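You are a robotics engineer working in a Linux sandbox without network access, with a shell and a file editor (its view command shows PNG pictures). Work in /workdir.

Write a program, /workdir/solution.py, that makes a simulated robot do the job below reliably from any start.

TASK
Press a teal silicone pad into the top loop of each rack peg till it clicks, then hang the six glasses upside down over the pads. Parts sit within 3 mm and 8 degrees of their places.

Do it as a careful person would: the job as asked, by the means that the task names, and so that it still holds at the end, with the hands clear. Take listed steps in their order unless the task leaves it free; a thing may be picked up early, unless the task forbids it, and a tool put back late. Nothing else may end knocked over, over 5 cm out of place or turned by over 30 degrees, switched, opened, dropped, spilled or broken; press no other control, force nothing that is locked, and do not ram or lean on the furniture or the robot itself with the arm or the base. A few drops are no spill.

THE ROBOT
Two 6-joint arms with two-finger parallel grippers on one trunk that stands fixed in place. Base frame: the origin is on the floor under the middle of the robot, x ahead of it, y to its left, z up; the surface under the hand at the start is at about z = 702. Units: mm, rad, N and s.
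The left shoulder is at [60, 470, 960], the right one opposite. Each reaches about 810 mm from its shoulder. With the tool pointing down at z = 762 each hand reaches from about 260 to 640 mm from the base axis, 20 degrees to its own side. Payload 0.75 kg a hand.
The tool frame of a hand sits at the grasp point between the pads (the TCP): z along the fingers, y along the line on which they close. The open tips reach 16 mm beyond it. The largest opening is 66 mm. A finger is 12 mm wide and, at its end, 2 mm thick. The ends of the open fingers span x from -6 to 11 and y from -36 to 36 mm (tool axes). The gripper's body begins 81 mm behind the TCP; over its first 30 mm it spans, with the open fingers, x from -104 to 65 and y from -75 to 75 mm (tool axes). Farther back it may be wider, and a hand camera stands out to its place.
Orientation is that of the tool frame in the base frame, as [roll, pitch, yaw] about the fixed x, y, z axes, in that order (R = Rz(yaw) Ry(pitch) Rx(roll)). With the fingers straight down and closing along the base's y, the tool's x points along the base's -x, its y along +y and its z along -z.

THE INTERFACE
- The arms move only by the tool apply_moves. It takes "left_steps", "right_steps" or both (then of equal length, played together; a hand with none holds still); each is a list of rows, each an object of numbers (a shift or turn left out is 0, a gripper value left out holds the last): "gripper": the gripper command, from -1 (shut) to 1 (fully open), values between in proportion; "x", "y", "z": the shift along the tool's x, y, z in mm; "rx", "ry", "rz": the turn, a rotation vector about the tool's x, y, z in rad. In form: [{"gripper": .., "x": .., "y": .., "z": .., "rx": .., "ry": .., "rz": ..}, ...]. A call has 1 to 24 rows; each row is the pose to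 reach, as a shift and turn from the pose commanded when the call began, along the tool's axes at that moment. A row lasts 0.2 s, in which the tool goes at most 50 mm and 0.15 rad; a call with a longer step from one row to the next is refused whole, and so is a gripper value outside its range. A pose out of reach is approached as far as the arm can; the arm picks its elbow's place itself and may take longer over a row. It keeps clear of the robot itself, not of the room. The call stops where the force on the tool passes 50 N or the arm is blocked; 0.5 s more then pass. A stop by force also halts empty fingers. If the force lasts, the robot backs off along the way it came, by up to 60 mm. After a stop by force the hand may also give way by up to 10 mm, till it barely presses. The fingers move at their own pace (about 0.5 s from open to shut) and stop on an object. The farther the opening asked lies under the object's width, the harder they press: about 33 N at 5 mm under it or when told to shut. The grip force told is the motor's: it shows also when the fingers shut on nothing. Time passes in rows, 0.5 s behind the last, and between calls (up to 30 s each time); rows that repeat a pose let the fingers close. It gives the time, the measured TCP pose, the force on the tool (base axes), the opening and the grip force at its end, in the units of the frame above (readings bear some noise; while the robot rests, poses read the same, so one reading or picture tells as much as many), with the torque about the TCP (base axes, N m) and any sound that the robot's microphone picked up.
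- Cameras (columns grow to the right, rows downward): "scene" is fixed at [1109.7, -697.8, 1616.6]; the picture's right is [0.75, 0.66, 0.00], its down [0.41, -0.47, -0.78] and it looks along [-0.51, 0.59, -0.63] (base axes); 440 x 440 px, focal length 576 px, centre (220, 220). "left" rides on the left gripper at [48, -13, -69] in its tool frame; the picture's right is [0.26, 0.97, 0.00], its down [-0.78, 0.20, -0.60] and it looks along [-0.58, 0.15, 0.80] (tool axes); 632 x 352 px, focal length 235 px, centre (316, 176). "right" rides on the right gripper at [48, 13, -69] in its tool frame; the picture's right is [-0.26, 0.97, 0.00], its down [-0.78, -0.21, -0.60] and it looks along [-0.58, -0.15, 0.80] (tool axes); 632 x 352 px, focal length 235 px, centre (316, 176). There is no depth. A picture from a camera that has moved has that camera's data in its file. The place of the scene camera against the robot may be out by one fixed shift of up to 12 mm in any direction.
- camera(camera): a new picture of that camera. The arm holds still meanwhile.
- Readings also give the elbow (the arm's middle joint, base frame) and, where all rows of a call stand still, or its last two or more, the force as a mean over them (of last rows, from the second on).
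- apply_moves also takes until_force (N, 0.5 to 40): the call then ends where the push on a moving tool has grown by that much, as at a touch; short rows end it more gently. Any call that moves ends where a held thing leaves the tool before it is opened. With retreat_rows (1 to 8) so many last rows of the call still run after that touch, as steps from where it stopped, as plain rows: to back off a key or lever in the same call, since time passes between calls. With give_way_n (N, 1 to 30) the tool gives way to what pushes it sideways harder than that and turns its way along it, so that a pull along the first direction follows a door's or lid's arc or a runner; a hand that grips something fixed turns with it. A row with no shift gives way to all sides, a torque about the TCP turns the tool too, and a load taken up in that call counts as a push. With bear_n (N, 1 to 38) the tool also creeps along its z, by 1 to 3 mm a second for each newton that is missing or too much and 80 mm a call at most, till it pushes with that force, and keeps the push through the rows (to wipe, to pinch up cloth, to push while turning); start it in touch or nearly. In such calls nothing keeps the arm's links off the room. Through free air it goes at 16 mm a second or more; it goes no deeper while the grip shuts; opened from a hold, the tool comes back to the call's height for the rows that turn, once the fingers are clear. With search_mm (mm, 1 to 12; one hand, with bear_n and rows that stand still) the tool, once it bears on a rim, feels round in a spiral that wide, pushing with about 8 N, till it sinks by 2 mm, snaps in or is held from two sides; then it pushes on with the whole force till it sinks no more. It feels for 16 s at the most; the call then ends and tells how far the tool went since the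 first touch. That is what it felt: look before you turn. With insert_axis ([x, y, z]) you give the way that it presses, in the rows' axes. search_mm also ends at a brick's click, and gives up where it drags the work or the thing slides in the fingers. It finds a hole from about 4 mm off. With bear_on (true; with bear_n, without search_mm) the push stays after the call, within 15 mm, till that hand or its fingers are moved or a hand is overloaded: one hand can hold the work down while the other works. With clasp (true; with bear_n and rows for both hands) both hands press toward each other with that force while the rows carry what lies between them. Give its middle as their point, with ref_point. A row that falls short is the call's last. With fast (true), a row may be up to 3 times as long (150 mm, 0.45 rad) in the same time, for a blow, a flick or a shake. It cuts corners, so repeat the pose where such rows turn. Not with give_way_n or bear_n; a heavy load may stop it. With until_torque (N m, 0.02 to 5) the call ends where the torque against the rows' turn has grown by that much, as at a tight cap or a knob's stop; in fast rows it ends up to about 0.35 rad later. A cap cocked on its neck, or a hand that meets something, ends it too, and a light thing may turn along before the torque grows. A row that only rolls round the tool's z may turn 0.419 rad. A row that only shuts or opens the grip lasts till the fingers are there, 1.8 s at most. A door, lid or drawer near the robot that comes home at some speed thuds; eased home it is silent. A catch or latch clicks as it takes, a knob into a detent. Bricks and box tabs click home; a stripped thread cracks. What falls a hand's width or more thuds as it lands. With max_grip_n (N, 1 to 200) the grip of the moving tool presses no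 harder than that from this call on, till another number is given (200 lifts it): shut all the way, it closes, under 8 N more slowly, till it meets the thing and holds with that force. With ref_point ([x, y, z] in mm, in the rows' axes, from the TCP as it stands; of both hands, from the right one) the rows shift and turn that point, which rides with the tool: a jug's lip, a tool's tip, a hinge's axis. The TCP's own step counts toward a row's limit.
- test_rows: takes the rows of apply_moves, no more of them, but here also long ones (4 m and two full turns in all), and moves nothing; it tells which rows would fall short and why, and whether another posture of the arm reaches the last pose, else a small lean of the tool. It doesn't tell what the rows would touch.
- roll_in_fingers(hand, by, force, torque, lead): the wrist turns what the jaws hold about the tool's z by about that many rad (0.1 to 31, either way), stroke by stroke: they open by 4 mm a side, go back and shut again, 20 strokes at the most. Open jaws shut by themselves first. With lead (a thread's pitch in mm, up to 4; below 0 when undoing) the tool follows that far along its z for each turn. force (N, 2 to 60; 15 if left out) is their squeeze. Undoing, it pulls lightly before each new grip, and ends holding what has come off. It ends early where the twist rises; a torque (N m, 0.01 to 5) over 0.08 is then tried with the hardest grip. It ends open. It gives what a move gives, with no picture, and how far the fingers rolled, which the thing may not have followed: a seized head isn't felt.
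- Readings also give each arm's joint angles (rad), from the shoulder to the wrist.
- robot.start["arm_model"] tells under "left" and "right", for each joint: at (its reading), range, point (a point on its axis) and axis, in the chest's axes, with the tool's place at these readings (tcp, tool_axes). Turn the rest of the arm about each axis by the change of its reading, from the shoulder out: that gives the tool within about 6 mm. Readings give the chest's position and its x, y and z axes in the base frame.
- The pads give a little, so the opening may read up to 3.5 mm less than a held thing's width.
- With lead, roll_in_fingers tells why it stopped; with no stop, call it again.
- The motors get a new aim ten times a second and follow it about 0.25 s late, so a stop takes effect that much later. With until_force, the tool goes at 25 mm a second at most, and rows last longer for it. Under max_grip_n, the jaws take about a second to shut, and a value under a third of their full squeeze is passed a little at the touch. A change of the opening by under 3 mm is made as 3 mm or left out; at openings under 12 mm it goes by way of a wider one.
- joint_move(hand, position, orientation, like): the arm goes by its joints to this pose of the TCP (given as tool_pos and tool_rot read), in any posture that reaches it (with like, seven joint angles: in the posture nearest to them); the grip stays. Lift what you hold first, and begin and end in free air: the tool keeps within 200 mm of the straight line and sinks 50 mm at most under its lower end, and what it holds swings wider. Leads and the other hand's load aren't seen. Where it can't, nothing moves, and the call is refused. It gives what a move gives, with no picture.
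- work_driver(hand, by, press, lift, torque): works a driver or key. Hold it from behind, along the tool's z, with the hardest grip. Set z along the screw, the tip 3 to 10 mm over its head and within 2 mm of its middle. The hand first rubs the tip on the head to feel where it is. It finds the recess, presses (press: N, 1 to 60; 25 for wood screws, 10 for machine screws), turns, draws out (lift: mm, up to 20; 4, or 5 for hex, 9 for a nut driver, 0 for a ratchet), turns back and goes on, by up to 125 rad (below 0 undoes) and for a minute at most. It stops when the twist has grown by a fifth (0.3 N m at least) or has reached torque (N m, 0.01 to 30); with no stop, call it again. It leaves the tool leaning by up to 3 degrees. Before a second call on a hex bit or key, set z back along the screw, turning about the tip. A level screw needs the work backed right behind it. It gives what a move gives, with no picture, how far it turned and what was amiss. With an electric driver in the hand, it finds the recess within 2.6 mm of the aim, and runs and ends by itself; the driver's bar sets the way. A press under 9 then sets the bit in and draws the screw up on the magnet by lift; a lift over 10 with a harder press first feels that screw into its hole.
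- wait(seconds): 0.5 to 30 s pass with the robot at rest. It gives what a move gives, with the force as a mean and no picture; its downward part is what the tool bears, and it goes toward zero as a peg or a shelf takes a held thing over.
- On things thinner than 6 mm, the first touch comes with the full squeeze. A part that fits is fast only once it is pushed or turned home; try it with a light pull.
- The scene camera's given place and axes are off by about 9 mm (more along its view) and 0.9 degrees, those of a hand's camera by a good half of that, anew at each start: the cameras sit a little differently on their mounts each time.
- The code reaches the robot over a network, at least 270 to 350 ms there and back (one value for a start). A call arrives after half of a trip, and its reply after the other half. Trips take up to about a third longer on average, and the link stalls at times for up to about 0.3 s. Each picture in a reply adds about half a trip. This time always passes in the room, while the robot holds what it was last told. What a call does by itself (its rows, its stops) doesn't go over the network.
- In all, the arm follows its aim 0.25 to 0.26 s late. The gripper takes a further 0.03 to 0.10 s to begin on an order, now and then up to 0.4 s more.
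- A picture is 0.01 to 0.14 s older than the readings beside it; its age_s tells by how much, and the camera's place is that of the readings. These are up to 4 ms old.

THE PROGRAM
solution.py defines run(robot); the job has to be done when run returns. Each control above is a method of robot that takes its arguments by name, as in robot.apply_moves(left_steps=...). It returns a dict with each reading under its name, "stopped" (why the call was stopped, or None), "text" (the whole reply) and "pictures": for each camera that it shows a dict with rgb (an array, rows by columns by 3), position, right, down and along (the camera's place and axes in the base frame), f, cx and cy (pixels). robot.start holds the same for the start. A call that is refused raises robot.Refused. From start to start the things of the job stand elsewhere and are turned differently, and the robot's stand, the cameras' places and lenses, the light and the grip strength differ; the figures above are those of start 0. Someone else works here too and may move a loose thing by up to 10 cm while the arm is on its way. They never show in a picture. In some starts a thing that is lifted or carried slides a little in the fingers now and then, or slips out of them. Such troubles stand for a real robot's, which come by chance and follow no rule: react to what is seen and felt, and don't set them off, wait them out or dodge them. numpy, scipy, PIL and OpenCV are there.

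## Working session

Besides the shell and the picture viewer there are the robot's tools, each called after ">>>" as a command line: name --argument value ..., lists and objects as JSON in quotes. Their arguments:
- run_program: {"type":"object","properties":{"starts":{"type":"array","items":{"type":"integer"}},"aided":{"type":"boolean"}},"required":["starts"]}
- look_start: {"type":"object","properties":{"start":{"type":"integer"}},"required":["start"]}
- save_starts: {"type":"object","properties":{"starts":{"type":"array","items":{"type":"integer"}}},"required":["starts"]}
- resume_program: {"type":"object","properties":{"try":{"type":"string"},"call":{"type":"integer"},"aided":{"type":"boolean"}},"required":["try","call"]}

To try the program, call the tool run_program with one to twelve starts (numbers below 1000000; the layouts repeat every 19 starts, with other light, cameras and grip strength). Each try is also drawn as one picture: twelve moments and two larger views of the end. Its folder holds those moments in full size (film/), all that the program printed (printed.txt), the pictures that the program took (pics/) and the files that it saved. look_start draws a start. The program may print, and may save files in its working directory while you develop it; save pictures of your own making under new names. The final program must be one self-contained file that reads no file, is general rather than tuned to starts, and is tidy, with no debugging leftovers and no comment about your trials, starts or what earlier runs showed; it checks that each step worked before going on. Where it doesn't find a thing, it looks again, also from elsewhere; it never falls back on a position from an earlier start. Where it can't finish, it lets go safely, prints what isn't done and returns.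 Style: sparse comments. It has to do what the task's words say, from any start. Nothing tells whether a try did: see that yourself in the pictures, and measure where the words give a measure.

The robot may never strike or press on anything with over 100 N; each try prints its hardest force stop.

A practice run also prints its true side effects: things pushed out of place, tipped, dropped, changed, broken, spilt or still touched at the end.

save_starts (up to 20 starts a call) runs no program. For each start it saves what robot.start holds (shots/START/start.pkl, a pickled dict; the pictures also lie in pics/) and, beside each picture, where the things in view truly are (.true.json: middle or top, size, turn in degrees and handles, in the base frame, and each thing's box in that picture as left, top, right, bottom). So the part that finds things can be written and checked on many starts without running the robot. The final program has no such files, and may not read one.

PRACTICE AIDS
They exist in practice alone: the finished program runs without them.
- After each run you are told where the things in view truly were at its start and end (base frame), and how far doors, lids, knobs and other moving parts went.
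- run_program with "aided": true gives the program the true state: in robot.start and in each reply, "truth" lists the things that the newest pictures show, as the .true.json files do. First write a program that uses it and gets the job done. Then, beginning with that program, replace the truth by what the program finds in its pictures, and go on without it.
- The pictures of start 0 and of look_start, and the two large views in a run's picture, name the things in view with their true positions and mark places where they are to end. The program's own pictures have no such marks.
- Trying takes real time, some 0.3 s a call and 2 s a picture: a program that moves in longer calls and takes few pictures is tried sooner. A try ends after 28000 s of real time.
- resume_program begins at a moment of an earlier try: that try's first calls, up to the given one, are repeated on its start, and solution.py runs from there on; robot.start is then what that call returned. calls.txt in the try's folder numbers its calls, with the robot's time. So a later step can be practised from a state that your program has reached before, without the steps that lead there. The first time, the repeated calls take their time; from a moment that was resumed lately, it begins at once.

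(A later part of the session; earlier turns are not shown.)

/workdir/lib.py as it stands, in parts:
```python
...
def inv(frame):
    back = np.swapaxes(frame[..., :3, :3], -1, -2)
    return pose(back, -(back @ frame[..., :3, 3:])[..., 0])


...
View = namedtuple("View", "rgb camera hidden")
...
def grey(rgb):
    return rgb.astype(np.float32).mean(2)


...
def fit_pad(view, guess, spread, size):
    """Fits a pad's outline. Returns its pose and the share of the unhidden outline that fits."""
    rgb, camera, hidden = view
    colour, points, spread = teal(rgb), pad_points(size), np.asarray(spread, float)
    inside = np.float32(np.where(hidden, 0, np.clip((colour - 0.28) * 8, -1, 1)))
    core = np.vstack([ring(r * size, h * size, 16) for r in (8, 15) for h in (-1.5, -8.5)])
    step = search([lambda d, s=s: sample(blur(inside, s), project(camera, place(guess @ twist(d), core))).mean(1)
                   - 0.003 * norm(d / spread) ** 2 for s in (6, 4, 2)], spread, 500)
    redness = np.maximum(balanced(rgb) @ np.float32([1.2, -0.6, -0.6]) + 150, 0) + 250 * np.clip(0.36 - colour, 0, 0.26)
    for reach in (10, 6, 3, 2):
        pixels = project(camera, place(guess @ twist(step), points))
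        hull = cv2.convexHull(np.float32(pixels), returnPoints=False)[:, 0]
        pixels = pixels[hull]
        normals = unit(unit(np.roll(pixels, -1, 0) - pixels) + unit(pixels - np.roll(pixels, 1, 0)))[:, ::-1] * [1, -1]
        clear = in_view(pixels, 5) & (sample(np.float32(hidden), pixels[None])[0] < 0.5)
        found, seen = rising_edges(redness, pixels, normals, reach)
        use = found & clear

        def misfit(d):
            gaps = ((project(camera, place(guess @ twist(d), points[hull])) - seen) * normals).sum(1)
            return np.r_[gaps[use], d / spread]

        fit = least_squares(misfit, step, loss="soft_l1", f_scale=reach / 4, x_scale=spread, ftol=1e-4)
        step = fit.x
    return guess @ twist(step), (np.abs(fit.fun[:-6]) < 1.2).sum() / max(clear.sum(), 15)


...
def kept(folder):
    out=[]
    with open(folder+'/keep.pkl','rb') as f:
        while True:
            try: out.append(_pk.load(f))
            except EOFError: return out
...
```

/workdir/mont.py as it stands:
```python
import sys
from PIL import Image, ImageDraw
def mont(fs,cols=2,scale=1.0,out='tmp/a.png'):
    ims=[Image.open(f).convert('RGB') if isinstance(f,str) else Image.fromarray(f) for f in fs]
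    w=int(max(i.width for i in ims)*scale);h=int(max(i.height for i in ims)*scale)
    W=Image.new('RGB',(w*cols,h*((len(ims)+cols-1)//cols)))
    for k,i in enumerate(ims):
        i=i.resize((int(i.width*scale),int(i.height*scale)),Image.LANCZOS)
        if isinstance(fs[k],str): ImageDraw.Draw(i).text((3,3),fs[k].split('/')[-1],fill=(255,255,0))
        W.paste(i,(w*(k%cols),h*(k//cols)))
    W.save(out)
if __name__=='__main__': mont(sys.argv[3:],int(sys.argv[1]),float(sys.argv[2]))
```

```bash
cd /workdir && cat src/k_glasses.py src/j_slide.py
```

```text
# ---- Handling glasses. They are wider than the fingertips open, so the left hand takes them by the wall, and the
# right hand by the foot, slantwise and deep between its fingers, where these stand farther apart.

PEG_ORDER = (1, 4, 0, 2, 3, 5)
PINCH_HEIGHT = 94.0
FOOT_HOLD = shift([-19.4, 0, -32]) @ turn(1, -25 * DEG) @ shift(-11 * Z)


def rim_grips(cell, spot):
    """Tool poses that pinch an upright glass's wall, and how far each of them leans along it, camera up."""
    spin, lean, flip = grid(SPINS[::2], np.array([0, 18, 30, 40, 50, 60]) * DEG, [np.pi / 2, -np.pi / 2]).T
    wall = shift(spot) @ turn(2, spin) @ shift(cell.size * np.array([39.6, 0, PINCH_HEIGHT])) @ turn(1, np.pi + 0.07)
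    inset = np.c_[np.full(len(lean), -1.5), 0 * lean, 6 * np.sin(lean) - 4]
    return wall @ turn(2, flip) @ turn(1, lean) @ shift(inset), lean


def find_rim(cell, spot, least):
    """Where the left camera sees a glass stand, near a spot, or None."""
    view = cell.left.look()
    found = spot_glasses([view], spot - 110, spot + 110, cell.table, cell.size, 0.75, 0)
    LOG('  rim', spot, [(f[0] - spot, round(float(f[1]), 2)) for f in found[:2]])
    KEEP('rim', view=view, guess=shift(spot), size=cell.size, table=cell.table)
    return next((other for other, score in found if score > least and nearest(other, cell.glasses) > 50), None)


def take_glass(cell, index):
    """Lifts a glass by its wall. Returns the arm that holds it."""
    arm, spot = cell.left, cell.glasses.pop(index)
    for _ in range(3):
        tools, lean = rim_grips(cell, spot)
        grip = cell.choose_low(arm, tools, 30, 50 * lean)
        if grip is None:
            raise Failed("a glass stands where the hand can't get at it")
        LOG('glass', spot, 'lean', angle_between(grip[:3, 2], -Z) / DEG)
        cell.travel(arm, shift(60 * Z) @ grip, width=OPEN)
        seen = find_rim(cell, spot, 0.27)
        if seen is None:
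            raise Failed("a glass isn't where it was seen")
        moved, spot = seen - spot, seen
        if norm(moved) < 12:
            break
    else:
        raise Failed("a glass isn't made out")
    grip = shift(moved) @ grip
    TRUE('embossed', spot + 52 * Z)
    with arm.dip():
        for height in (32, 1.5):
            arm.line(shift(height * Z) @ grip, speed=50, width=30)
            seen = find_rim(cell, spot, 0.2)
            if seen is not None and norm(seen - spot) > 8:
                raise Failed("a glass has moved")
        arm.settle(grip, (2.5, 1.2, 2))
        arm.glass = inv(arm.tool) @ shift(spot)
        arm.glass[1, 3] = place(inv(grip), spot)[1]
        arm.grip(0)
    LOG('  pinch', arm.width)
    if arm.width < 1.2:
        raise Failed("a glass wasn't gripped")
    return arm


def plan_handover(cell, held):
    """Where the left hand offers the glass, level under its fingers and low, and how the right hand comes at it."""
    left, right, pinch = cell.left, cell.right, heading_of(inv(held)[:3, 3])
    x, y, heading, dip, spin = grid([280, 320, 370], [0, 60, 120], [70, 90, 110], [-15, 0, 15], SPINS[::3]).T
    for up in (170, 205, 250, 320, 400):
        offers = pose(aim(heading * DEG, dip * DEG, np.pi - pinch), np.c_[x, y, np.full(len(x), cell.table + up)])
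        poses = [(right, offers @ turn(2, spin) @ shift(-back * Z) @ inv(FOOT_HOLD)) for back in (0, 50, 100)]
        poses.append((left, offers @ inv(held)))
        ease = np.min([arm.leeway(tools) for arm, tools in poses], 0)
        twisted = np.nan_to_num(np.abs(right.inverse(poses[0][1])[:, [3, 5]]).sum(1))
        order = np.argsort(0.03 * twisted - np.minimum(ease, 0.45))[:(ease > 0.3).sum()]
        for some in np.array_split(order, 8):
            room = np.min([cell.room(arm, tools[some]) for arm, tools in poses], 0)
            for best in some[room > 35]:
                LOG('handover', x[best], y[best], up, heading[best], dip[best], ease[best], left.inverse(poses[3][1][best]), right.inverse(poses[0][1][best]))
                return offers[best], spin[best]
    raise Failed("there is no room to hand a glass over")


def find_foot(cell, glass):
    """Comes at an offered glass along its axis, looking as it goes. Returns the glass's pose."""
    arm, views = cell.right, []
    for back in (100, 70, 35):
        arm.line(glass @ shift(-back * Z) @ inv(FOOT_HOLD), speed=60)
        views.append(arm.look())
        KEEP('offer', view=views[-1], guess=glass, size=cell.size)
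        for share in (back / 90, 0.35):
            spread = share * np.array([0.06, 0.06, 0.001, 3, 3, 3])
            glass, quality = fit_glass(views, glass, spread, cell.size, pivot=PINCH_HEIGHT)
        LOG('  foot', back, untwist(inv(arm.tool @ FOOT_HOLD @ shift(back * Z)) @ glass) * [57, 57, 57, 1, 1, 1], quality)
        if quality < 0.36:
            raise Failed("an offered glass isn't made out")
    return glass


def grip_foot(cell, glass):
    arm = cell.right
    for back in (16, 0):
        tool = glass @ shift(-back * Z) @ inv(FOOT_HOLD)
        arm.line(tool, speed=30)
        arm.settle(tool, (1.6, 1, 1.6 + back / 8), FOOT_HOLD)
    LOG('  at', untwist(inv(arm.tool @ FOOT_HOLD) @ glass) * [57, 57, 57, 1, 1, 1])
    if not 55 < arm.grip(0) < OPEN - 0.8:
        LOG('  width', arm.width)
        arm.release(OPEN)
        raise Failed("the right hand doesn't get hold of a glass")
    arm.glass = FOOT_HOLD


def hand_over(cell):
    left, right = cell.left, cell.right
    offer, spin = plan_handover(cell, left.glass)
    cell.travel(left, offer @ inv(left.glass))
    LOG('  offered', left.width)
    glass, cell.at_work = left.tool @ left.glass @ turn(2, spin), None
    cell.travel(right, glass @ shift(-100 * Z) @ inv(FOOT_HOLD), width=OPEN)
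    with right.dip(-glass[:3, 2]):
        grip_foot(cell, find_foot(cell, glass))
        left.release(24)
    cell.at_work = left.side


def check_glass(cell, view):
    arm = cell.right
    seen, quality = fit_glass([view], arm.tool @ arm.glass, (0.015, 0.04, 0.001, 2, 0.3, 1), cell.size)
    LOG('  held', untwist(inv(arm.tool @ FOOT_HOLD) @ seen) * [57, 57, 57, 1, 1, 1], quality, arm.width)
    KEEP('ingrip', view=view, guess=arm.tool @ arm.glass, size=cell.size, spread=(0.015, 0.04, 0.001, 2, 0.3, 1))
    if arm.width < 50:
        raise Failed("a glass has left the right hand")
    arm.glass = inv(arm.tool) @ seen
    return seen


def go_over_peg(cell, peg, hold, height):
    """Brings the right hand over a peg, a little outward, where the fingertips can pass the rack's handle.
    Returns how the glass will hang, in the rack's frame."""
    arm, (x, y, _) = cell.right, LOOPS[peg]
    places = cell.hanging(peg) @ turn(2, np.pi * (x > 0) + SPINS / 4)
    tools = cell.rack @ places @ inv(hold)
    room = cell.room(arm, tools, points=cell.obstacles(arm, but=peg))
    best = cell.choose(arm, tools, room, 8 * np.abs(SPINS / 4) - 5 * np.clip(room, -3, 12), least=-3)
    if best is None:
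        raise Failed("a peg is out of reach")
    LOG('hang', peg, SPINS[best] / 4 / DEG, room[best], arm.leeway(tools[best]))
    cell.travel(arm, cell.rack @ shift([7 * np.sign(x), 0.035 * y, height]) @ places[best] @ inv(hold), OPEN)
    return places[best]


def let_go_at(cell, peg, glass):
    arm = cell.right
    arm.rise(3, speed=20)
    arm.settle(shift(1.8 * Z) @ glass @ shift(cell.drift) @ inv(arm.glass), (0.6, 0.6, 1), arm.glass)
    LOG('  drop', (inv(glass) @ arm.tool @ arm.glass)[:3, 3], cell.drift[:2])
    cell.hung[peg] = np.inf
    arm.release(OPEN)
    arm.rise(35, speed=40)


def centre_glass(cell, peg, glass, limits):
    """From just above a peg, takes its glass up again and again till it is no farther off its pad than the limit."""
    arm = cell.right
    for limit in limits + (np.inf,):
        view = arm.look()
        KEEP('hung', view=view, guess=glass, size=cell.size, spread=(0.02, 0.02, 0.001, 2, 2, 2))
        seen, _ = fit_glass([view], glass, (0.005, 0.005, 0.001, 9, 9, 1), cell.size)
        seen, quality = fit_glass([view], seen, (0.02, 0.02, 0.001, 2, 2, 2), cell.size)
        off = pad_under(view, seen, cell.size) if quality > 0.35 else None
        LOG('  hung', seen[:3, 3] - glass[:3, 3], seen[:2, 2] / DEG, quality, 'off', None if off is None else off @ seen[:3, :2])
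        CHECK(peg, seen, off)
        if off is None and peg in cell.hung:
            raise Failed("a hung glass isn't made out")
        if off is None:
            break
        if cell.hung.get(peg) == np.inf:
            cell.drift = np.clip(cell.drift + 0.5 * np.clip(off @ seen[:3, :3], -3, 3), -3, 3)
        cell.hung[peg] = norm(off)
        if norm(off) < limit:
            break
        grip_foot(cell, seen)
        del cell.hung[peg]
        check_glass(cell, arm.look())
        glass = pose(glass, seen[:3, 3] + off)
        let_go_at(cell, peg, glass)


def hang_glass(cell, peg):
    """Hangs the glass in the right hand over a pad."""
    arm = cell.right
    hanging = go_over_peg(cell, peg, arm.glass, 120)
    view = arm.look()
    check_glass(cell, view)
    goal = cell.sight_rack(arm, view) @ hanging
    with arm.dip():
        arm.line(shift(-78 * Z) @ arm.tool, shift(12 * Z) @ goal @ inv(arm.glass), speed=70)
        arm.lower(goal @ inv(arm.glass))
        LOG('  down', (arm.tool @ arm.glass)[:3, 3] - goal[:3, 3], (arm.forward(arm.goal) @ arm.glass)[2, 3] - goal[2, 3], arm.force)
        view = arm.look()
        glass = check_glass(cell, view)
        off = pad_under(view, glass, cell.size)
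        LOG('  off', off)
        arm.relax()
        if off is None or abs(glass[2, 3] - goal[2, 3]) > 10:
            raise Failed("a glass doesn't come to rest on its pad")
        goal = pose(goal, glass[:3, 3] + off)
        let_go_at(cell, peg, goal)
        centre_glass(cell, peg, goal, (1.5, 1.5, 1.7, 1.9, 2.1))


def inspect_peg(cell, peg):
    """Centres the glass on a peg if need be. Tells whether there is one."""
    hanging = go_over_peg(cell, peg, FOOT_HOLD, 120)
    with cell.right.dip():
        cell.right.rise(-82)
        centre_glass(cell, peg, cell.rack @ hanging, (2.1, 2.0, 2.2, 2.5))
    return peg in cell.hung


def hang_next_glass(cell, failures):
    free = [peg for peg in PEG_ORDER if peg not in cell.hung]
    if not free:
        return all(inspect_peg(cell, peg) for peg in PEG_ORDER)
    if cell.right.glass is None:
        if failures and inspect_peg(cell, free[0]):  # a glass that slipped may have fallen onto its peg
            return False
        if not cell.glasses:
            raise Failed("a glass wasn't found")
        arm = take_glass(cell, np.argsort(nearest(cell.glasses, SHOULDER["left"]))[failures % len(cell.glasses)])
        if angle_between(arm.tool[:3, 2], -Z) > 24 * DEG:
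            set_aside(cell, arm)
            return False
        hand_over(cell)
    hang_glass(cell, free[0])
    return False
# ---- Sliding the rack by an end of its handle

BAR = np.array([0, -90.0, 198])
BASE = grid([-78, 78], [-122, 0, 122], [0])
TRAIL = 220.0


def dragged(rack, *legs):
    """Poses that the rack passes while its handle is led along straight legs; it trails as a cart does."""
    bar, heading, poses = place(rack, BAR), heading_of(rack[:3, 1]), []
    for stop, count in legs:
        share, back = np.linspace(0, 1, count)[bool(poses):, None], heading_of(bar - stop)
        headings = back + 2 * np.arctan(np.tan((heading - back) / 2) * np.exp(-share * norm(stop - bar) / TRAIL))
        poses.append(pose(turn(2, headings - np.pi / 2), bar + share[..., None] * (stop - bar)) @ shift(-BAR))
        bar, heading = stop, headings[-1]
    return np.swapaxes(np.concatenate(poses), 0, 1)


def plan_slide(cell):
    """A way that brings all pegs within the right arm's reach, over the part of the table next to the robot."""
    rack, shoulder = cell.rack, SHOULDER["right"]
    inward, onward, reach, bearing = grid([0, 20, 50, 100], [25, 50], [325, 345, 365], np.arange(30, 61, 3) * DEG).T
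    via = place(rack, BAR - np.outer(inward, X) - np.outer(onward, Y))
    goal = np.c_[shoulder[0] + reach * np.cos(bearing), shoulder[1] + reach * np.sin(bearing), via[:, 2]]
    ways = dragged(rack, (via, 4), (goal, 13))
    base = place(ways, BASE).reshape(len(ways), -1, 3)
    before = place(inv(rack), base)
    wrists = place(ways[:, -1], LOOPS * [2.1, 1.3, 1]) - shoulder
    cost = norm(wrists[..., :2]).max(1) + 0.1 * (inward + onward) + 3 * np.maximum(255 - base[..., 0].min(1), 0)
    cost += 3 * np.maximum(np.minimum(before[..., 0] + 100, -180 - before[..., 1]), 0).max(1)
    for spot in cell.glasses:
        cost += 25 * in_the_way(np.swapaxes(ways, 0, 1), spot, 60)
    return ways[np.argmin(cost)]


def apart(racks, rack):
    return norm(place(racks, BASE) - place(rack, BASE)).max(-1)


def choose_hold(cell, ahead):
    """An arm, its hold on the handle, and how many of the poses ahead it can follow with it."""
    roll, lean, flip = grid(np.arange(-40, 21, 10), np.arange(-10, 51, 10), [90, -90]).T * DEG
    choices = []
    for arm in (cell.right, cell.left):
        bar = cell.size * BAR * [1, MIRROR[arm.side], 1]
        holds = shift(bar) @ turn(1, roll) @ turn(0, np.pi + MIRROR[arm.side] * lean) @ turn(2, flip) @ shift(-Z)
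        tools, points = cell.rack @ holds, cell.obstacles(arm)
        runs = np.cumprod(arm.leeway(ahead[:, None] @ holds) > 0.1, 0).sum(0)
        points = points[norm(points - place(cell.rack, bar)) > 36]
        room = np.minimum(cell.room(arm, tools, 30, points=points), cell.room(arm, tools @ shift(-45 * Z), 30))
        best = cell.choose(arm, tools, np.where(runs > 0, room, -np.inf), 15 * np.abs(roll) + 8 * lean - 10 * runs)
        if best is not None:
            choices.append((arm, holds[best], runs[best]))
            LOG('  hold', arm.side, roll[best] / DEG, lean[best] / DEG, flip[best] / DEG, room[best], runs[best])
    if not choices:
        raise Failed("the rack's handle is out of reach")
    return max(choices, key=lambda choice: choice[2])


def slide(cell, way, failures):
    """Leads the rack along the way, taking a new hold where an arm's reach or a slip calls for it."""
    for near_enough in np.array([20, 22, 25, 30, 35]) + 10 * failures:
        cell.seek_rack()
        LOG('slide: off', apart(way[-1], cell.rack), cell.rack[:2, 3], heading_of(cell.rack[:3, 0]) / DEG)
        TRUE('tray', cell.rack[:3, 3] + 8 * Z)
        if apart(way[-1], cell.rack) < near_enough:
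            return True
        ahead = way[min(np.argmin(apart(way, cell.rack)) + 1, len(way) - 1):]
        arm, hold, count = choose_hold(cell, ahead)
        cell.travel(arm, cell.rack @ hold @ shift(-45 * Z), width=30)
        cell.sight_rack(arm, arm.look())
        try:
            arm.line(cell.rack @ hold, speed=60)
            arm.settle(cell.rack @ hold, 1.5)
            if 2 < arm.grip(0) < 12:
                arm.drag(ahead[:count] @ hold)
        finally:
            cell.estimate.put(arm.tool @ inv(hold))
            cell.estimate.loosen(10)
            arm.relax()
            arm.release(30)
            arm.line(arm.tool @ shift(-45 * Z), speed=60)
    raise Failed("the rack doesn't slide to its place")


def bring_rack(cell, failures):
    return slide(cell, cell.way, failures)


def return_rack(cell, failures):
    return cell.way is None or slide(cell, cell.way[::-1], failures)


def clear_way(cell, failures):
    """Sets aside one thing that lies in the rack's way. Tells whether the way is clear."""
    for look_again in (True, False):
        cell.way = plan_slide(cell)
        pads = [i for i, spot in enumerate(cell.pads) if not pad_can_stay(cell.way, spot)]
        glasses = [i for i, spot in enumerate(cell.glasses) if in_the_way(cell.way, spot, 60)]
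        LOG('in the way', pads, glasses)
        pads.sort(key=lambda i: norm(cell.pads[i] - SHOULDER["right"]))
        jobs = [(take_glass, i) for i in glasses] + [(take_pad, i) for i in pads]
        if jobs:
            take, index = jobs[failures % len(jobs)]
            set_aside(cell, take(cell, index))
            return False
        if look_again:
            cell.survey()
    return True
```

```bash
cd /workdir && for s in 0 14 17; do echo == $s; ./L 062_start$s | grep -E "seated|FAILED|between|TRUE|press " | head -30; done; ./L 055_start4 | grep -E "seated" 
```

```text
== 0
92 203 between [0.34 -0.33 1.45] 0.87
110 239 between [-0.97 -0.18 -0.77] 1.0
124 267 between [-0.46 0.66 -0.21] 1.0
139 301 between [0.15 0.1 0.96] 1.0
201 446 between [-0.5 -0.35 -0.12] 1.0
204 451 press 0
214 474 seated [0.33 0.29 4.25] 0.82
220 485 between [-0.17 0.01 -0.45] 1.0
223 490 press 1
233 511 seated [-0.44 0.61 4.02] 0.88
239 521 between [-0.28 0.18 -0.08] 1.0
242 526 press 2
253 547 seated [-0.16 0.18 3.76] 0.92
258 558 between [-0.42 -0.04 -0.15] 1.0
261 562 press 3
273 584 seated [-1.6 0.15 4.66] 0.84
278 593 between [-0. 0. 0.] 0.0
279 596 FAILED a pad has moved
319 678 between [-0.56 -0.8 1.03] 0.94
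322 683 press 4
335 706 seated [-0.37 -0.71 2.39] 0.96
342 722 between [-0.07 -0.2 -1.13] 1.0
345 726 press 5
360 753 seated [-1.54 1.32 7.18] 0.86
360 753 FAILED a pad doesn't sit in its loop
402 836 FAILED a pad lies where no hand can get at it
449 930 FAILED a pad wasn't found
494 1015 FAILED a pad wasn't found
534 1094 FAILED a pad lies where no hand can get at it
581 1188 FAILED a pad wasn't found
== 14
71 157 between [-0.37 -0.25 0.18] 1.0
85 186 between [-0.11 0.3 0.59] 1.0
100 216 between [-0.43 0.11 0.51] 1.0
115 248 between [0.12 0.32 0.5 ] 1.0
130 281 between [0. -0. -0.] 0.0
131 284 FAILED a pad has moved
168 366 between [0.34 -0.23 -0.29] 1.0
185 403 between [0.17 0.05 -0.48] 1.0
247 548 between [-0.36 0.25 -0.5 ] 1.0
250 553 press 0
265 584 seated [0.6 0.3 4.54] 0.86
271 596 between [-0.29 0.14 -0.18] 1.0
274 601 press 1
289 631 seated [-0.54 0.37 4.91] 1.0
295 643 between [-0.73 -0.65 0.24] 1.0
298 648 press 2
311 675 seated [-0.05 -0.07 2.47] 0.96
316 686 between [-0.37 0.07 -0.25] 1.0
319 690 press 3
334 720 seated [-2.74 -0.02 9.45] 0.94
334 720 FAILED a pad doesn't sit in its loop
370 789 between [0.06 0.51 0.03] 1.0
373 794 press 3
381 813 FAILED the right arm was stopped in row 6 (right hand): the force on the tool passed its limit at 50 N (the readings are from after the stop); the commanded pose 
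426 906 FAILED a pad isn't where it was seen
447 954 FAILED a pad lies where no hand can get at it
492 1047 FAILED a pad lies where no hand can get at it
520 1101 FAILED a pad lies where no hand can get at it
555 1176 between [-0.53 -0.17 0.19] 1.0
558 1181 press 3
== 17
102 233 between [-0.2 -0.24 -0.42] 1.0
114 257 between [-0.24 0.28 -0.21] 1.0
126 283 between [-0.86 -0.89 -0.13] 1.0
141 315 between [-0.1 0.25 0.01] 1.0
154 343 between [0.18 0.23 -0.65] 1.0
220 499 between [-0.32 -0.12 -0.28] 1.0
223 504 press 0
237 534 seated [-0.31 0.98 4.03] 0.98
242 543 between [-0.18 -0.08 -0.54] 1.0
245 548 press 1
260 578 seated [-1.79 0.81 5.1 ] 0.98
265 588 between [-0.09 0.16 -0.68] 1.0
268 593 press 2
280 617 seated [-0.15 0.47 6.26] 0.98
280 617 FAILED a pad doesn't sit in its loop
326 704 between [-0.36 0.12 -0.06] 1.0
329 709 press 2
338 727 FAILED the right arm was stopped in row 2 (right hand): the force on the tool passed its limit at 50 N (the readings are from after the stop); the commanded pose 
388 829 between [-0.22 0.08 -0.54] 1.0
391 834 press 2
399 853 FAILED the right arm was stopped in row 3 (right hand): the force on the tool passed its limit at 50 N (the readings are from after the stop); the commanded pose 
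443 940 FAILED a pad lies where no hand can get at it
488 1024 between [-0.4 -0.1 0.03] 1.0
491 1029 press 2
501 1053 FAILED the right arm was stopped in row 4 (right hand): the force on the tool passed its limit at 50 N (the readings are from after the stop); the commanded pose
551 1154 between [0.19 0.04 -0.84] 1.0
554 1159 press 2
570 1189 FAILED the right arm was stopped in row 4 (right hand): the force on the tool passed its limit at 50 N (the readings are from after the stop); the commanded pose
621 1292 between [-0.26 0.17 -0.35] 1.0
624 1296 press 2
199 435 seated [0.97 0.32 1.94] 0.98
220 478 seated [0.33 0.57 2.01] 0.98
244 526 seated [0.06 1.19 2.87] 1.0
265 568 seated [-0.32 0.27 2.51] 1.0
419 872 seated [0.43 0.51 2.59] 0.92
441 917 seated [-0.46 1.61 3.87] 1.0
```

```bash
cd /workdir && cat t/o22.py t/pv.py t/o17.py; ./L 062_start14 | sed -n '/^319/,/^370/p' | head -30; python t/pv.py 062_start14 334 311
```

```text
import sys,json; sys.path.insert(0,'/workdir'); sys.path.insert(0,'/workdir/t')
from o17 import *
from pv import table
from PIL import Image
def shot(folder,n,cell,s):
    calls,pics=table(folder); f=pics[calls.index(n)]; j=json.load(open(f[:-3]+'json')); side=f.split('_')[-1][:-4]; S=start(s); p=S['pictures'][side]
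    cam=lambda p: pose(np.c_[p['right'],p['down'],p['along']],p['position'])
    tool=pose(Rotation.from_euler("xyz", S[side + "_tool_rot"]).as_matrix(),S[side+'_tool_pos'])
    arm=cell.arms[side]; arm.q=inverse(side,cam(j)@inv(cam(p))@tool)
    return arm,np.array(Image.open(f).convert('RGB'))
if __name__=='__main__':
  for n in (275,277,279,289,291,293,343,345):
    c=offline('055_start13',279); c.estimate.mean[[0,1,3]]+=np.random.normal(0,[20,20,.1]); arm,rgb=shot('055_start13',n,c,13); t=time.time(); print(c.estimate.find_rack(arm,rgb),c.estimate.mean[:4],time.time()-t)
"""pv.py RUN n...: shows the pictures taken at these call numbers"""
import sys,glob; sys.path.insert(0,'/workdir')
import numpy as np, cv2
from PIL import Image
from mont import mont
def table(d):
    d='/workdir/runs/'+d
    calls=[int(l.split()[0].rstrip(':.')) for l in open(d+'/calls.txt') if 'camera' in l and l.split()[0].rstrip(':.').isdigit()]
    pics=sorted((f for f in glob.glob(d+'/pics/*.png') if not f.split('/')[-1].startswith('000')),key=lambda f:int(f.split('/')[-1].split('_')[0]))
    return calls,pics
if __name__=='__main__':
    calls,pics=table(sys.argv[1]); print(len(calls),len(pics)); ims=[]
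    for n in sys.argv[2:]:
        i=int(np.argmin(np.abs(np.array(calls)-int(n)))); im=(255*(np.array(Image.open(pics[i]).convert('RGB'))/255.)**.7).astype(np.uint8); cv2.putText(im,str(calls[i]),(5,20),0,.6,(255,255,0)); ims.append(im)
    mont(ims,2,1.0)
import sys,pickle; sys.path.insert(0,'/workdir'); sys.path.insert(0,'/workdir/t')
from o6 import *
def offline(folder,n,s=0):
    d=pickle.load(open('/workdir/runs/%s/state_%d.pkl'%(folder,n),'rb')); cell=fake(s)
    for s,a in cell.arms.items(): vars(a).update(d['arms'][s])
    vars(cell.estimate).update(d['estimate']); vars(cell).update({k:v for k,v in d.items() if k not in ('arms','left','right','estimate','_W')}); return cell
if __name__=='__main__':
    import o14
    c=offline('055_start13',140)
    def follow(self,path,loaded=False,rest=2,width=None):
        self.q=self.goal=path[-1]
        if width is not None: self.width=width
        if len(path)>25 and self.pad is not None:
            for i,q in enumerate(path):
                P=self.forward(q)@self.pad
                if i%3==0: print(i,P[:3,3].round(),angle_between(P[:3,2],Z)/DEG)
    Arm.follow=follow
    set_aside(c,o14.pick(c,1))
319 690 held [0.32 0.17 -0.81] 1.0 31.7
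319 690 press 3
322 697 held [-0.94 0.05 2.37] 1.0 31.7
328 708 push 5 [2.07 2.53 4.31] [1.3 3.5 13.1] 32.2
329 710 push 12 [2.31 2.88 3.97] [1.7 2.2 20.7] 32.2
330 712 ! None snap
330 712 push 19 [1.76 2.66 3.39] [1.1 2. 21.7] 32.2
334 720 seated [-2.74 -0.02 9.45] 0.94
334 720 true silicone [374.0, -115.0, 866.0] est-true [-0.02 1.95 6.94] tilt 0 yaw -109.0
334 720 FAILED a pad doesn't sit in its loop
336 724 find [43, 166, 164, 32]
336 724 true glass rack [392.0, -220.0, 811.0] est-true [2.18 -0.37 -0.5 ] tilt 0 yaw -117.0
364 777 survey 12 pads [[279.0, -470.0], [270.0, -403.0], [381.0, -105.0], [424.0, 121.0]] glasses [[438.0, 259.0], [646.0, 360.0], [557.0, 199.0], [521.0, 438.0], [404.0
366 783 pad right [269.21 -401.85 715.49] [-0.63 1.41 1.26] 1.0 lean 15.0 
370 789 between [0.06 0.51 0.03] 1.0
181 181
```

```bash
cd /workdir && cat src/c_image.py src/f_glass.py src/g_room.py
```

```text
# ---- Pictures

FOCAL, CENTRE = 235.2, np.array([315.5, 175.5])
View = namedtuple("View", "rgb camera hidden")


def project(camera, points):
    local = place(inv(camera), points)
    return local[..., :2] / np.maximum(local[..., 2:], 1) * FOCAL + CENTRE


def rays(camera, pixels):
    flat = (np.asarray(pixels) - CENTRE) / FOCAL
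    return unit(np.concatenate([flat, np.ones_like(flat[..., :1])], -1)) @ camera[:3, :3].T


def on_level(camera, pixels, height):
    ray = rays(camera, pixels)
    return camera[:3, 3] + ray * (height - camera[2, 3]) / np.minimum(ray[..., 2:], -1e-3)


def in_view(pixels, border=3):
    return (np.abs(pixels - CENTRE) < CENTRE - border).all(-1)


def sample(image, pixels):
    where = np.ascontiguousarray(pixels, np.float32).reshape(len(pixels), -1, 2)
    out = cv2.remap(image, where, None, cv2.INTER_LINEAR, borderMode=cv2.BORDER_REPLICATE)
    return out.reshape(pixels.shape[:-1] + image.shape[2:])


def blur(image, sigma):
    return cv2.GaussianBlur(image, (0, 0), sigma)


def grey(rgb):
    return rgb.astype(np.float32).mean(2)


def balanced(rgb):
    image = rgb.astype(np.float32)
    some = image[::4, ::4].reshape(-1, 3)
    cast = np.median(some[some.sum(1) >= np.median(some.sum(1))], 0) + 1
    return image * np.clip(cast.mean() / cast, 0.8, 1.25)


def across(camera, points, tangents):
    """Pixels of points on curves, and the curves' normals in the picture."""
    pixels = project(camera, points)
    return pixels, unit(project(camera, points + 0.5 * tangents) - pixels)[..., ::-1] * [1, -1]


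def peak_offset(before, peak, after):
    return 0.5 * (before - after) / np.minimum(before - 2 * peak + after, -1e-9)


def search(scorers, spread, count=1500):
    """Cross-entropy search about zero, one round for each scorer."""
    random = np.random.default_rng(0)
    mean, cov = np.zeros(len(spread)), spread if np.ndim(spread) == 2 else np.diag(np.square(spread))
    for score in scorers:
        tried = random.multivariate_normal(mean, cov, count)
        best = tried[np.argsort(-score(tried))[:count // 20]]
        mean, cov = best.mean(0), 1.4 * np.cov(best.T)
    return best[0]


# ---- The camera's place on the hand, from the fingers' edges

def finger_edges(width):
    points, tangents = [], []
    for s in (-1, 1):
        for start, way, steps in (((7.77, width / 2 + 1.97, 16), (-0.203, -0.437, 1), -np.linspace(2, 26, 12)),
                                  ((7.77, width / 2, 16), (-9.8, 0, 0), np.linspace(0.15, 0.85, 6)),
                                  ((-2.03, width / 2, 16), (-0.362, 0.101, -1), np.linspace(2, 56, 18))):
            points.append((start + np.outer(steps, way)) * [1, s, 1])
            tangents.append(np.tile(unit(way) * [-s, -1, -s], (len(steps), 1)))
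    return np.vstack(points), np.vstack(tangents)


def finger_mask(eye, width, grow=5):
    mask = np.zeros((352, 632), np.uint8)
    for s in (-1, 1):
        corners = [(x, s * y, 16 - t) for t in (0, 30, 60) for x in (7.8 + 0.203 * t, -2 - 0.362 * t)
                   for y in (width / 2 + 0.101 * t, width / 2 + 2 + 0.437 * t)]
        corners += [(x, s * (width / 2 + y), -60) for x in (-30, 15) for y in (8, 42)]
        cv2.fillConvexPoly(mask, cv2.convexHull(np.int32(np.clip(project(eye, corners), -3000, 3000))), 1)
    return cv2.dilate(mask, np.ones((2 * grow + 1,) * 2, np.uint8)) > 0


def rising_edges(image, pixels, normals, reach):
    steps, along = np.arange(-reach - 3, reach + 3.01, 0.5), normals[:, ::-1] * [1, -1]
    profile = np.mean([sample(image, (pixels + a * along)[:, None] + steps[:, None] * normals[:, None])
                       for a in (-1.5, -0.5, 0.5, 1.5)], 0)
    rise, i = ndimage.gaussian_filter1d(profile, 2, axis=1, order=1, mode="nearest"), np.arange(len(pixels))
    j = np.argmax(rise[:, 6:-6] / (profile[:, 3:-9] + 15), 1) + 6
    for _ in range(3):
        j = np.clip(j + (rise[i, j + 1] > rise[i, j]) - (rise[i, j - 1] > rise[i, j]), 2, len(steps) - 3)
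    a, b, c = rise[i, j - 1], rise[i, j], rise[i, j + 1]
    found = (b > 1.2) & (b >= a) & (b > c) & in_view(pixels, 5)
    return found, pixels + (steps[j] + 0.5 * np.clip(peak_offset(a, b, c), -1, 1))[:, None] * normals


def fit_eye(side, pictures, widths):
    nominal, spread = nominal_eye(side), np.array([0.012] * 3 + [5, 5, 6.5])
    views = [(grey(rgb), *finger_edges(width)) for rgb, width in zip(pictures, widths)]

    def contrast(steps, sigma):
        total = 0
        for image, points, tangents in views:
            soft = blur(np.log(np.minimum(image, 110) + 15), sigma * 0.6)
            pixels, out = project(nominal @ twist(steps), points), sigma * across(nominal, points, tangents)[1]
            total += np.clip(sample(soft, pixels + out) - sample(soft, pixels - out), -0.1, 0.6).mean(1)
        return total

    def misfit(step, matches):
        gaps = [((project(nominal @ twist(step), points) - seen) * normals).sum(1) for points, seen, normals in matches]
        return np.concatenate(gaps + [0.4 * step / spread])

    step = search([lambda s, sigma=sigma: contrast(s, sigma) for sigma in (14, 10, 7, 5, 3.5, 2.5, 2)], spread, 2000)
    for reach in (8, 4, 2):
        matches = []
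        for image, points, tangents in views:
            pixels, normals = across(nominal @ twist(step), points, tangents)
            found, seen = rising_edges(image, pixels, normals, reach)
            matches.append((points[found], seen[found], normals[found]))
        fit = least_squares(misfit, step, loss="soft_l1", f_scale=reach / 6, x_scale=spread, args=(matches,))
        step = fit.x
    return nominal @ twist(step), (np.abs(fit.fun[:-6]) < 0.5).sum() / sum(len(view[1]) for view in views)
# ---- Glasses: the origin is the middle of the foot, z points to the mouth

GLASS_HEIGHT, GLASS_RIM, GLASS_BASE = 104.0, 40.3, 11.0


def wall_radius(height):
    return 34.2 + 0.067 * height


def line_field(image, sigma):
    """Rows that give, times (1, cos 2a, sin 2a), how clearly a dark line with its normal at angle a passes a pixel."""
    soft = blur(np.log(image + 12), sigma)
    xx, xy, yy = (cv2.Sobel(soft, cv2.CV_32F, i, 2 - i) * sigma ** 2 / 4 for i in (2, 1, 0))
    return np.dstack([xx + yy, xx - yy, 2 * xy]) / (2 * np.sqrt(xx ** 2 + 2 * xy ** 2 + yy ** 2) + 0.03)[..., None]


def rim_votes(view, corner, shape, step, radius):
    """For a level grid of places: how well a rim there shows in this view, and how much of it isn't hidden."""
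    local = inv(view.camera) @ np.c_[[0, step, 0, 0], [step, 0, 0, 0], np.r_[corner, 1]]
    warp = np.c_[FOCAL * np.eye(3)[:, :2], np.r_[CENTRE, 1]] @ local[:3]
    flat, shown = (cv2.warpPerspective(image, warp, shape[::-1], flags=cv2.INTER_LINEAR | cv2.WARP_INVERSE_MAP)
                   for image in (grey(view.rgb), np.float32(~view.hidden)))
    rows, columns = np.ogrid[:shape[0], :shape[1]]
    x, y, height = (view.camera[:3, 3] - corner) / step
    shown *= (np.hypot(rows - x, columns - y) < 1.6 * height) & (warp[2, 0] * columns + warp[2, 1] * rows > -warp[2, 2])
    shown = cv2.erode(shown, np.ones((5, 5)))
    field = line_field(flat, 1.5 / step) * shown[..., None]
    rows, columns = np.mgrid[-1:1:(2 * int(radius / step) + 5) * 1j, -1:1:(2 * int(radius / step) + 5) * 1j]
    band = np.maximum(1 - np.abs(np.hypot(rows, columns) * (len(rows) // 2) - radius / step), 0)
    band, angle = band / band.sum(), 2 * np.arctan2(rows, columns)
    votes = sum(cv2.filter2D(field[..., i], -1, band * wave) for i, wave in enumerate((1, np.cos(angle), np.sin(angle))))
    return votes, cv2.filter2D(shown, -1, band)


def spot_glasses(views, low, high, table, size, step=1.5, slack=3.0):
    """Feet of upright glasses between two corners on the table, with their scores, the clearest first."""
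    corner, shape = np.r_[low[:2], table + size * (GLASS_HEIGHT - 1)], tuple(np.int32(np.subtract(high, low)[:2] / step))
    votes, shown = 0, 0.3
    for view in views:
        more, seen = rim_votes(view, corner, shape, step, size * GLASS_RIM)
        votes = votes + seen * cv2.dilate(more, np.ones((2 * int(slack / step) + 1,) * 2))
        shown = shown + seen ** 2
    score = blur(votes / shown, 0.5 + slack / step / 2)
    peaks = np.argwhere((score == ndimage.maximum_filter(score, int(100 / step))) & (score > 0.15))
    found = [(np.r_[corner[:2] + step * peak, table], score[tuple(peak)]) for peak in peaks]
    return sorted(found, key=lambda f: -f[1])


def edge_field(rgb):
    """Rows that give, times (cos 2a, sin 2a), how clearly an edge with its normal at angle a passes a pixel."""
    soft = blur(np.log(grey(rgb) + 12), 0.7)
    x, y = (cv2.Scharr(soft, cv2.CV_32F, i, 1 - i) / 32 for i in (1, 0))
    return np.dstack([x * x - y * y, 2 * x * y]) / (blur(x * x + y * y, 1.2) + 0.02 ** 2)[..., None]


def glass_lines(eye):
    """Rows of point, tangent and weight: the star under the foot, the foot's edge and the outline as seen from eye."""
    def wall(angles, heights):
        return np.c_[np.cos(angles) * wall_radius(heights), np.sin(angles) * wall_radius(heights), heights]

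    rows = [np.c_[ring(r, 3.5, 2 * r), ring(1, 0, 2 * r), [0.5] * (2 * r)] for r in (5, 8, 11, 14, 18)]
    rows.append(np.c_[ring(34.75, 5.25, 120), np.cross(Z, ring(1, 0, 120)), np.ones(120)])
    half = np.arccos(np.clip(wall_radius(eye[2]) / norm(eye[:2]), -1, 1))
    if half > 0.4:
        angles = heading_of(eye) + np.linspace(-half, half, 30)
        rim = wall(angles, np.full(30, GLASS_HEIGHT))
        rows.append(np.c_[rim, unit(np.cross(Z, rim)), np.ones(30)])
        for side in (wall(angle, np.linspace(12, 100, 20)) for angle in angles[[0, -1]]):
            rows.append(np.c_[side, unit(np.gradient(side, axis=0)), np.full(20, 0.7)])
    return np.vstack(rows)


def fit_glass(views, guess, spread, size, pivot=0.0):
    """Fits a glass that is seen from its foot's side, and may have tilted about a point so far up its axis.
    Returns its pose and how well its lines show."""
    def posed(steps):
        return guess @ shift(pivot * Z) @ twist(steps) @ shift(-pivot * Z)

    def score(steps, sigma):
        total, shown = -0.5 * norm(steps / spread) ** 2, 20
        for camera, edges, lines in seen:
            pixels, normals = across(inv(posed(steps)) @ camera, size * lines[:, :3], lines[:, 3:6])
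            field, (x, y) = sample(blur(edges, sigma), pixels), np.moveaxis(normals, -1, 0)
            weights = in_view(pixels) * lines[:, 6]
            total = total + ((field[..., 0] * (x * x - y * y) + field[..., 1] * 2 * x * y) * weights).sum(1)
            shown = shown + weights.sum(1)
        return total, shown

    seen = [(v.camera, edge_field(v.rgb), glass_lines(place(inv(guess), v.camera[:3, 3]) / size)) for v in views]
    step = search([lambda d, s=s: score(d, s)[0] for s in (3, 2.5, 2, 1.5, 1.2, 1, 1, 1)], spread, 400)
    return posed(step), np.divide(*score(step[None], 1))[0]


def pad_under(view, glass, size):
    """The way from a glass's axis to the pad that shows through its foot, or None."""
    colour = blur(np.float32(np.clip((teal(view.rgb) - 0.18) * 10, -1, 1)), 1)
    offsets = grid(np.arange(-14, 14, 0.35), np.arange(-14, 14, 0.35), [0])
    rings = size * np.vstack([ring(r, 10.2, 40) for r in range(14, 20)])
    inner, outer = np.split(project(inv(glass) @ view.camera, offsets[:, None] + rings), 2, 1)
    shown = in_view(inner) & in_view(outer)
    score = ((sample(colour, inner) - sample(colour, outer)) * shown).sum(1) / (2 * shown.sum(1) + 10)
    LOG('   under', score.max()) if score.max() < 0.5 else 0
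    return glass[:3, :3] @ offsets[score > 0.95 * score.max()].mean(0) if score.max() > 0.3 else None
# ---- Keeping clear of things

HAND_BOXES = np.array([[[-21, -75, -108], [21, 75, -78]], [[-35, -35, -230], [35, 35, -100]],
                       [[20, -24, -88], [62, 24, -68]], [[-107, -22, -140], [-35, 22, -87]]], float)
PLATFORM_FRONT, PLATFORM_TOP = 182.0, 835.0
RACK_POINTS = np.vstack([WIRES[:, :3], grid([-88, 88], np.arange(-105, 106, 15), [15]),
                         grid(np.arange(-70, 71, 14), [-128, 128], [15])]
                        + [handle(np.arange(-120, 121, 6)) + (x, 0, 1.5) for x in (-3.4, 3.4)])
GLASS_POINTS = np.vstack([ring(wall_radius(h), h, 24) for h in (30, 55, 80, 104)] + [ring(28, 0, 12), ring(34.7, 5, 60)])


def hand_corners(width):
    """The last four are the fingertips."""
    fingers = [grid([-2 - 0.362 * t, 7.8 + 0.203 * t], np.multiply([-1, 1], width / 2 + 2 + 0.437 * t), [16 - t])
               for t in (55, 0)]
    return np.vstack([grid(*box.T) for box in HAND_BOXES] + fingers)


def hand_distance(local, width):
    """Roughly how far points, given in the tool's frame, lie from the hand."""
    x, y, t = local[..., 0], np.abs(local[..., 1]) - width / 2, 16 - local[..., 2]
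    nearest = np.maximum.reduce([x - 7.8 - 0.203 * t, -2 - 0.362 * t - x, 0.101 * t - y, y - 2 - 0.45 * t,
                                 -t, t - 95, np.abs(x) - 26, y - 30])
    for low, high in HAND_BOXES:
        out = np.maximum(low - local, local - high)
        nearest = np.minimum(nearest, np.maximum(np.maximum(out[..., 0], out[..., 1]), out[..., 2]))
    return nearest


def clearance(arm, qs, points, table, width=OPEN, glass=None):
    """The least distance of hand, forearm and held glass from the points, the table and the robot's platform."""
    elbow, wrist, tool = (arm.mount @ frame for frame in links(arm.side, qs + arm.zero))
    body = place(tool, hand_corners(width)[:-4])
    if glass is not None:
        body = np.hstack([body, place(tool @ glass, GLASS_POINTS[::3])])
    least = np.minimum(body[..., 2].min(1) - table,
                       np.maximum(body[..., 0] - PLATFORM_FRONT, body[..., 2] - PLATFORM_TOP).min(1))
    base = body - SHOULDER[arm.side]
    least = np.minimum(least, np.maximum(norm(base[..., :2]) - 80, base[..., 2] - 50).min(1))
    points = points[cKDTree(place(tool, -130 * Z)).query(points)[0] < 300]
    if len(points):
        least = np.minimum(least, hand_distance(place(inv(tool), points), width).min(1))
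        local = place(inv(wrist), points)
        local[..., 2] -= np.clip(local[..., 2], -FOREARM, 0)
        least = np.minimum(least, norm(local).min(1) - 38)
        if glass is not None:
            local = place(inv(tool @ glass), points)
            least = np.minimum(least, np.maximum(norm(local[..., :2]) - 42, np.abs(local[..., 2] - 52) - 52).min(1))
    return least
```

View /workdir/tmp/a.png

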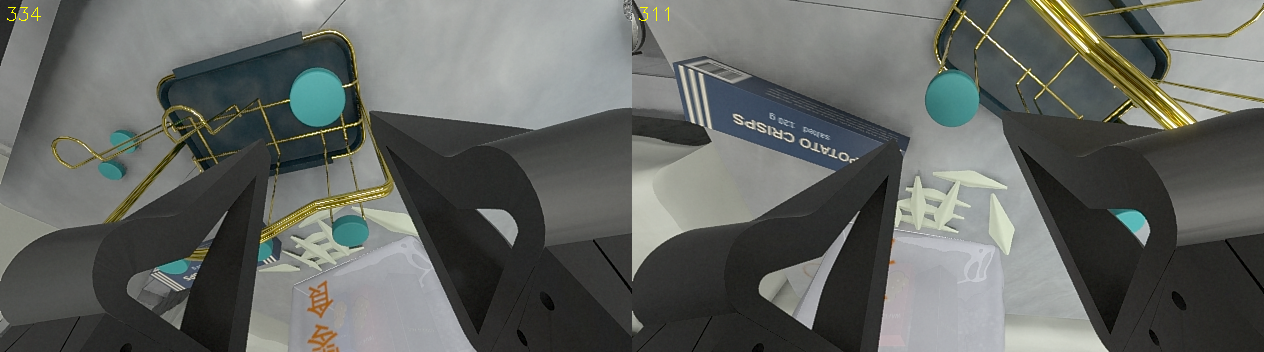

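```bash
cd /workdir && cat > t/o24.py <<'EOF'
import sys; sys.path.insert(0,'/workdir'); sys.path.insert(0,'/workdir/t')
import lib, inspect
from lib import *
src=inspect.getsource(lib.fit_pad)
old="+ 250 * np.clip(0.36 - colour, 0, 0.26)"
assert old in src
def variant(t):
    d=dict(vars(lib)); exec(src.replace(old,t),d); return d['fit_pad']
V={'old':variant(''),'new':variant(old),'C':variant('+ 2.5 * np.clip(0.36 - colour, 0, 0.26)*np.clip(grey(rgb)-40,0,60)*1.6'),'D':variant('+ 2.5 * np.clip(0.36 - colour, 0, 0.26)*grey(rgb)')}
res={k:[] for k in V}
for run in ('062_start0','062_start14','062_start17','055_start4','055_start6'):
    K=[k for k in kept('/workdir/runs/'+run) if k['tag']=='held']
    for a,b in zip(K,K[1:]):
        if b['n']-a['n']>5: continue
        for name,f in V.items():
            P=[]
            for k in (a,b):
                v=View(*k['view']); s,q=f(v,k['seen'],(0.002,0.002,0.002,2.5,0.7,1.5),k['size']); P.append(inv(v.camera)@s)
            res[name].append(np.r_[(inv(P[0])@P[1])[:3,3],q])
for k,r in res.items():
    r=np.array(r); print(k,len(r),'mean',r.mean(0),'sd',r.std(0),'max',np.abs(r).max(0),r[:,3].min())
EOF
python t/o24.py
```

```text
old 33 mean [-1.14  0.22  1.86  0.87] sd [2.06 0.4  2.93 0.18] max [ 8.79  1.4  11.66  1.  ] 0.45454545454545453
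new 33 mean [-1.23  0.25  2.12  0.86] sd [2.06 0.44 3.02 0.17] max [ 9.11  1.59 12.18  1.  ] 0.47058823529411764
C 33 mean [-1.02  0.2   1.63  0.86] sd [2.01 0.43 2.87 0.18] max [ 8.41  1.47 11.05  1.  ] 0.47058823529411764
D 33 mean [-1.11  0.23  1.82  0.86] sd [2.02 0.42 2.88 0.18] max [ 8.57  1.58 11.35  1.  ] 0.45454545454545453
```

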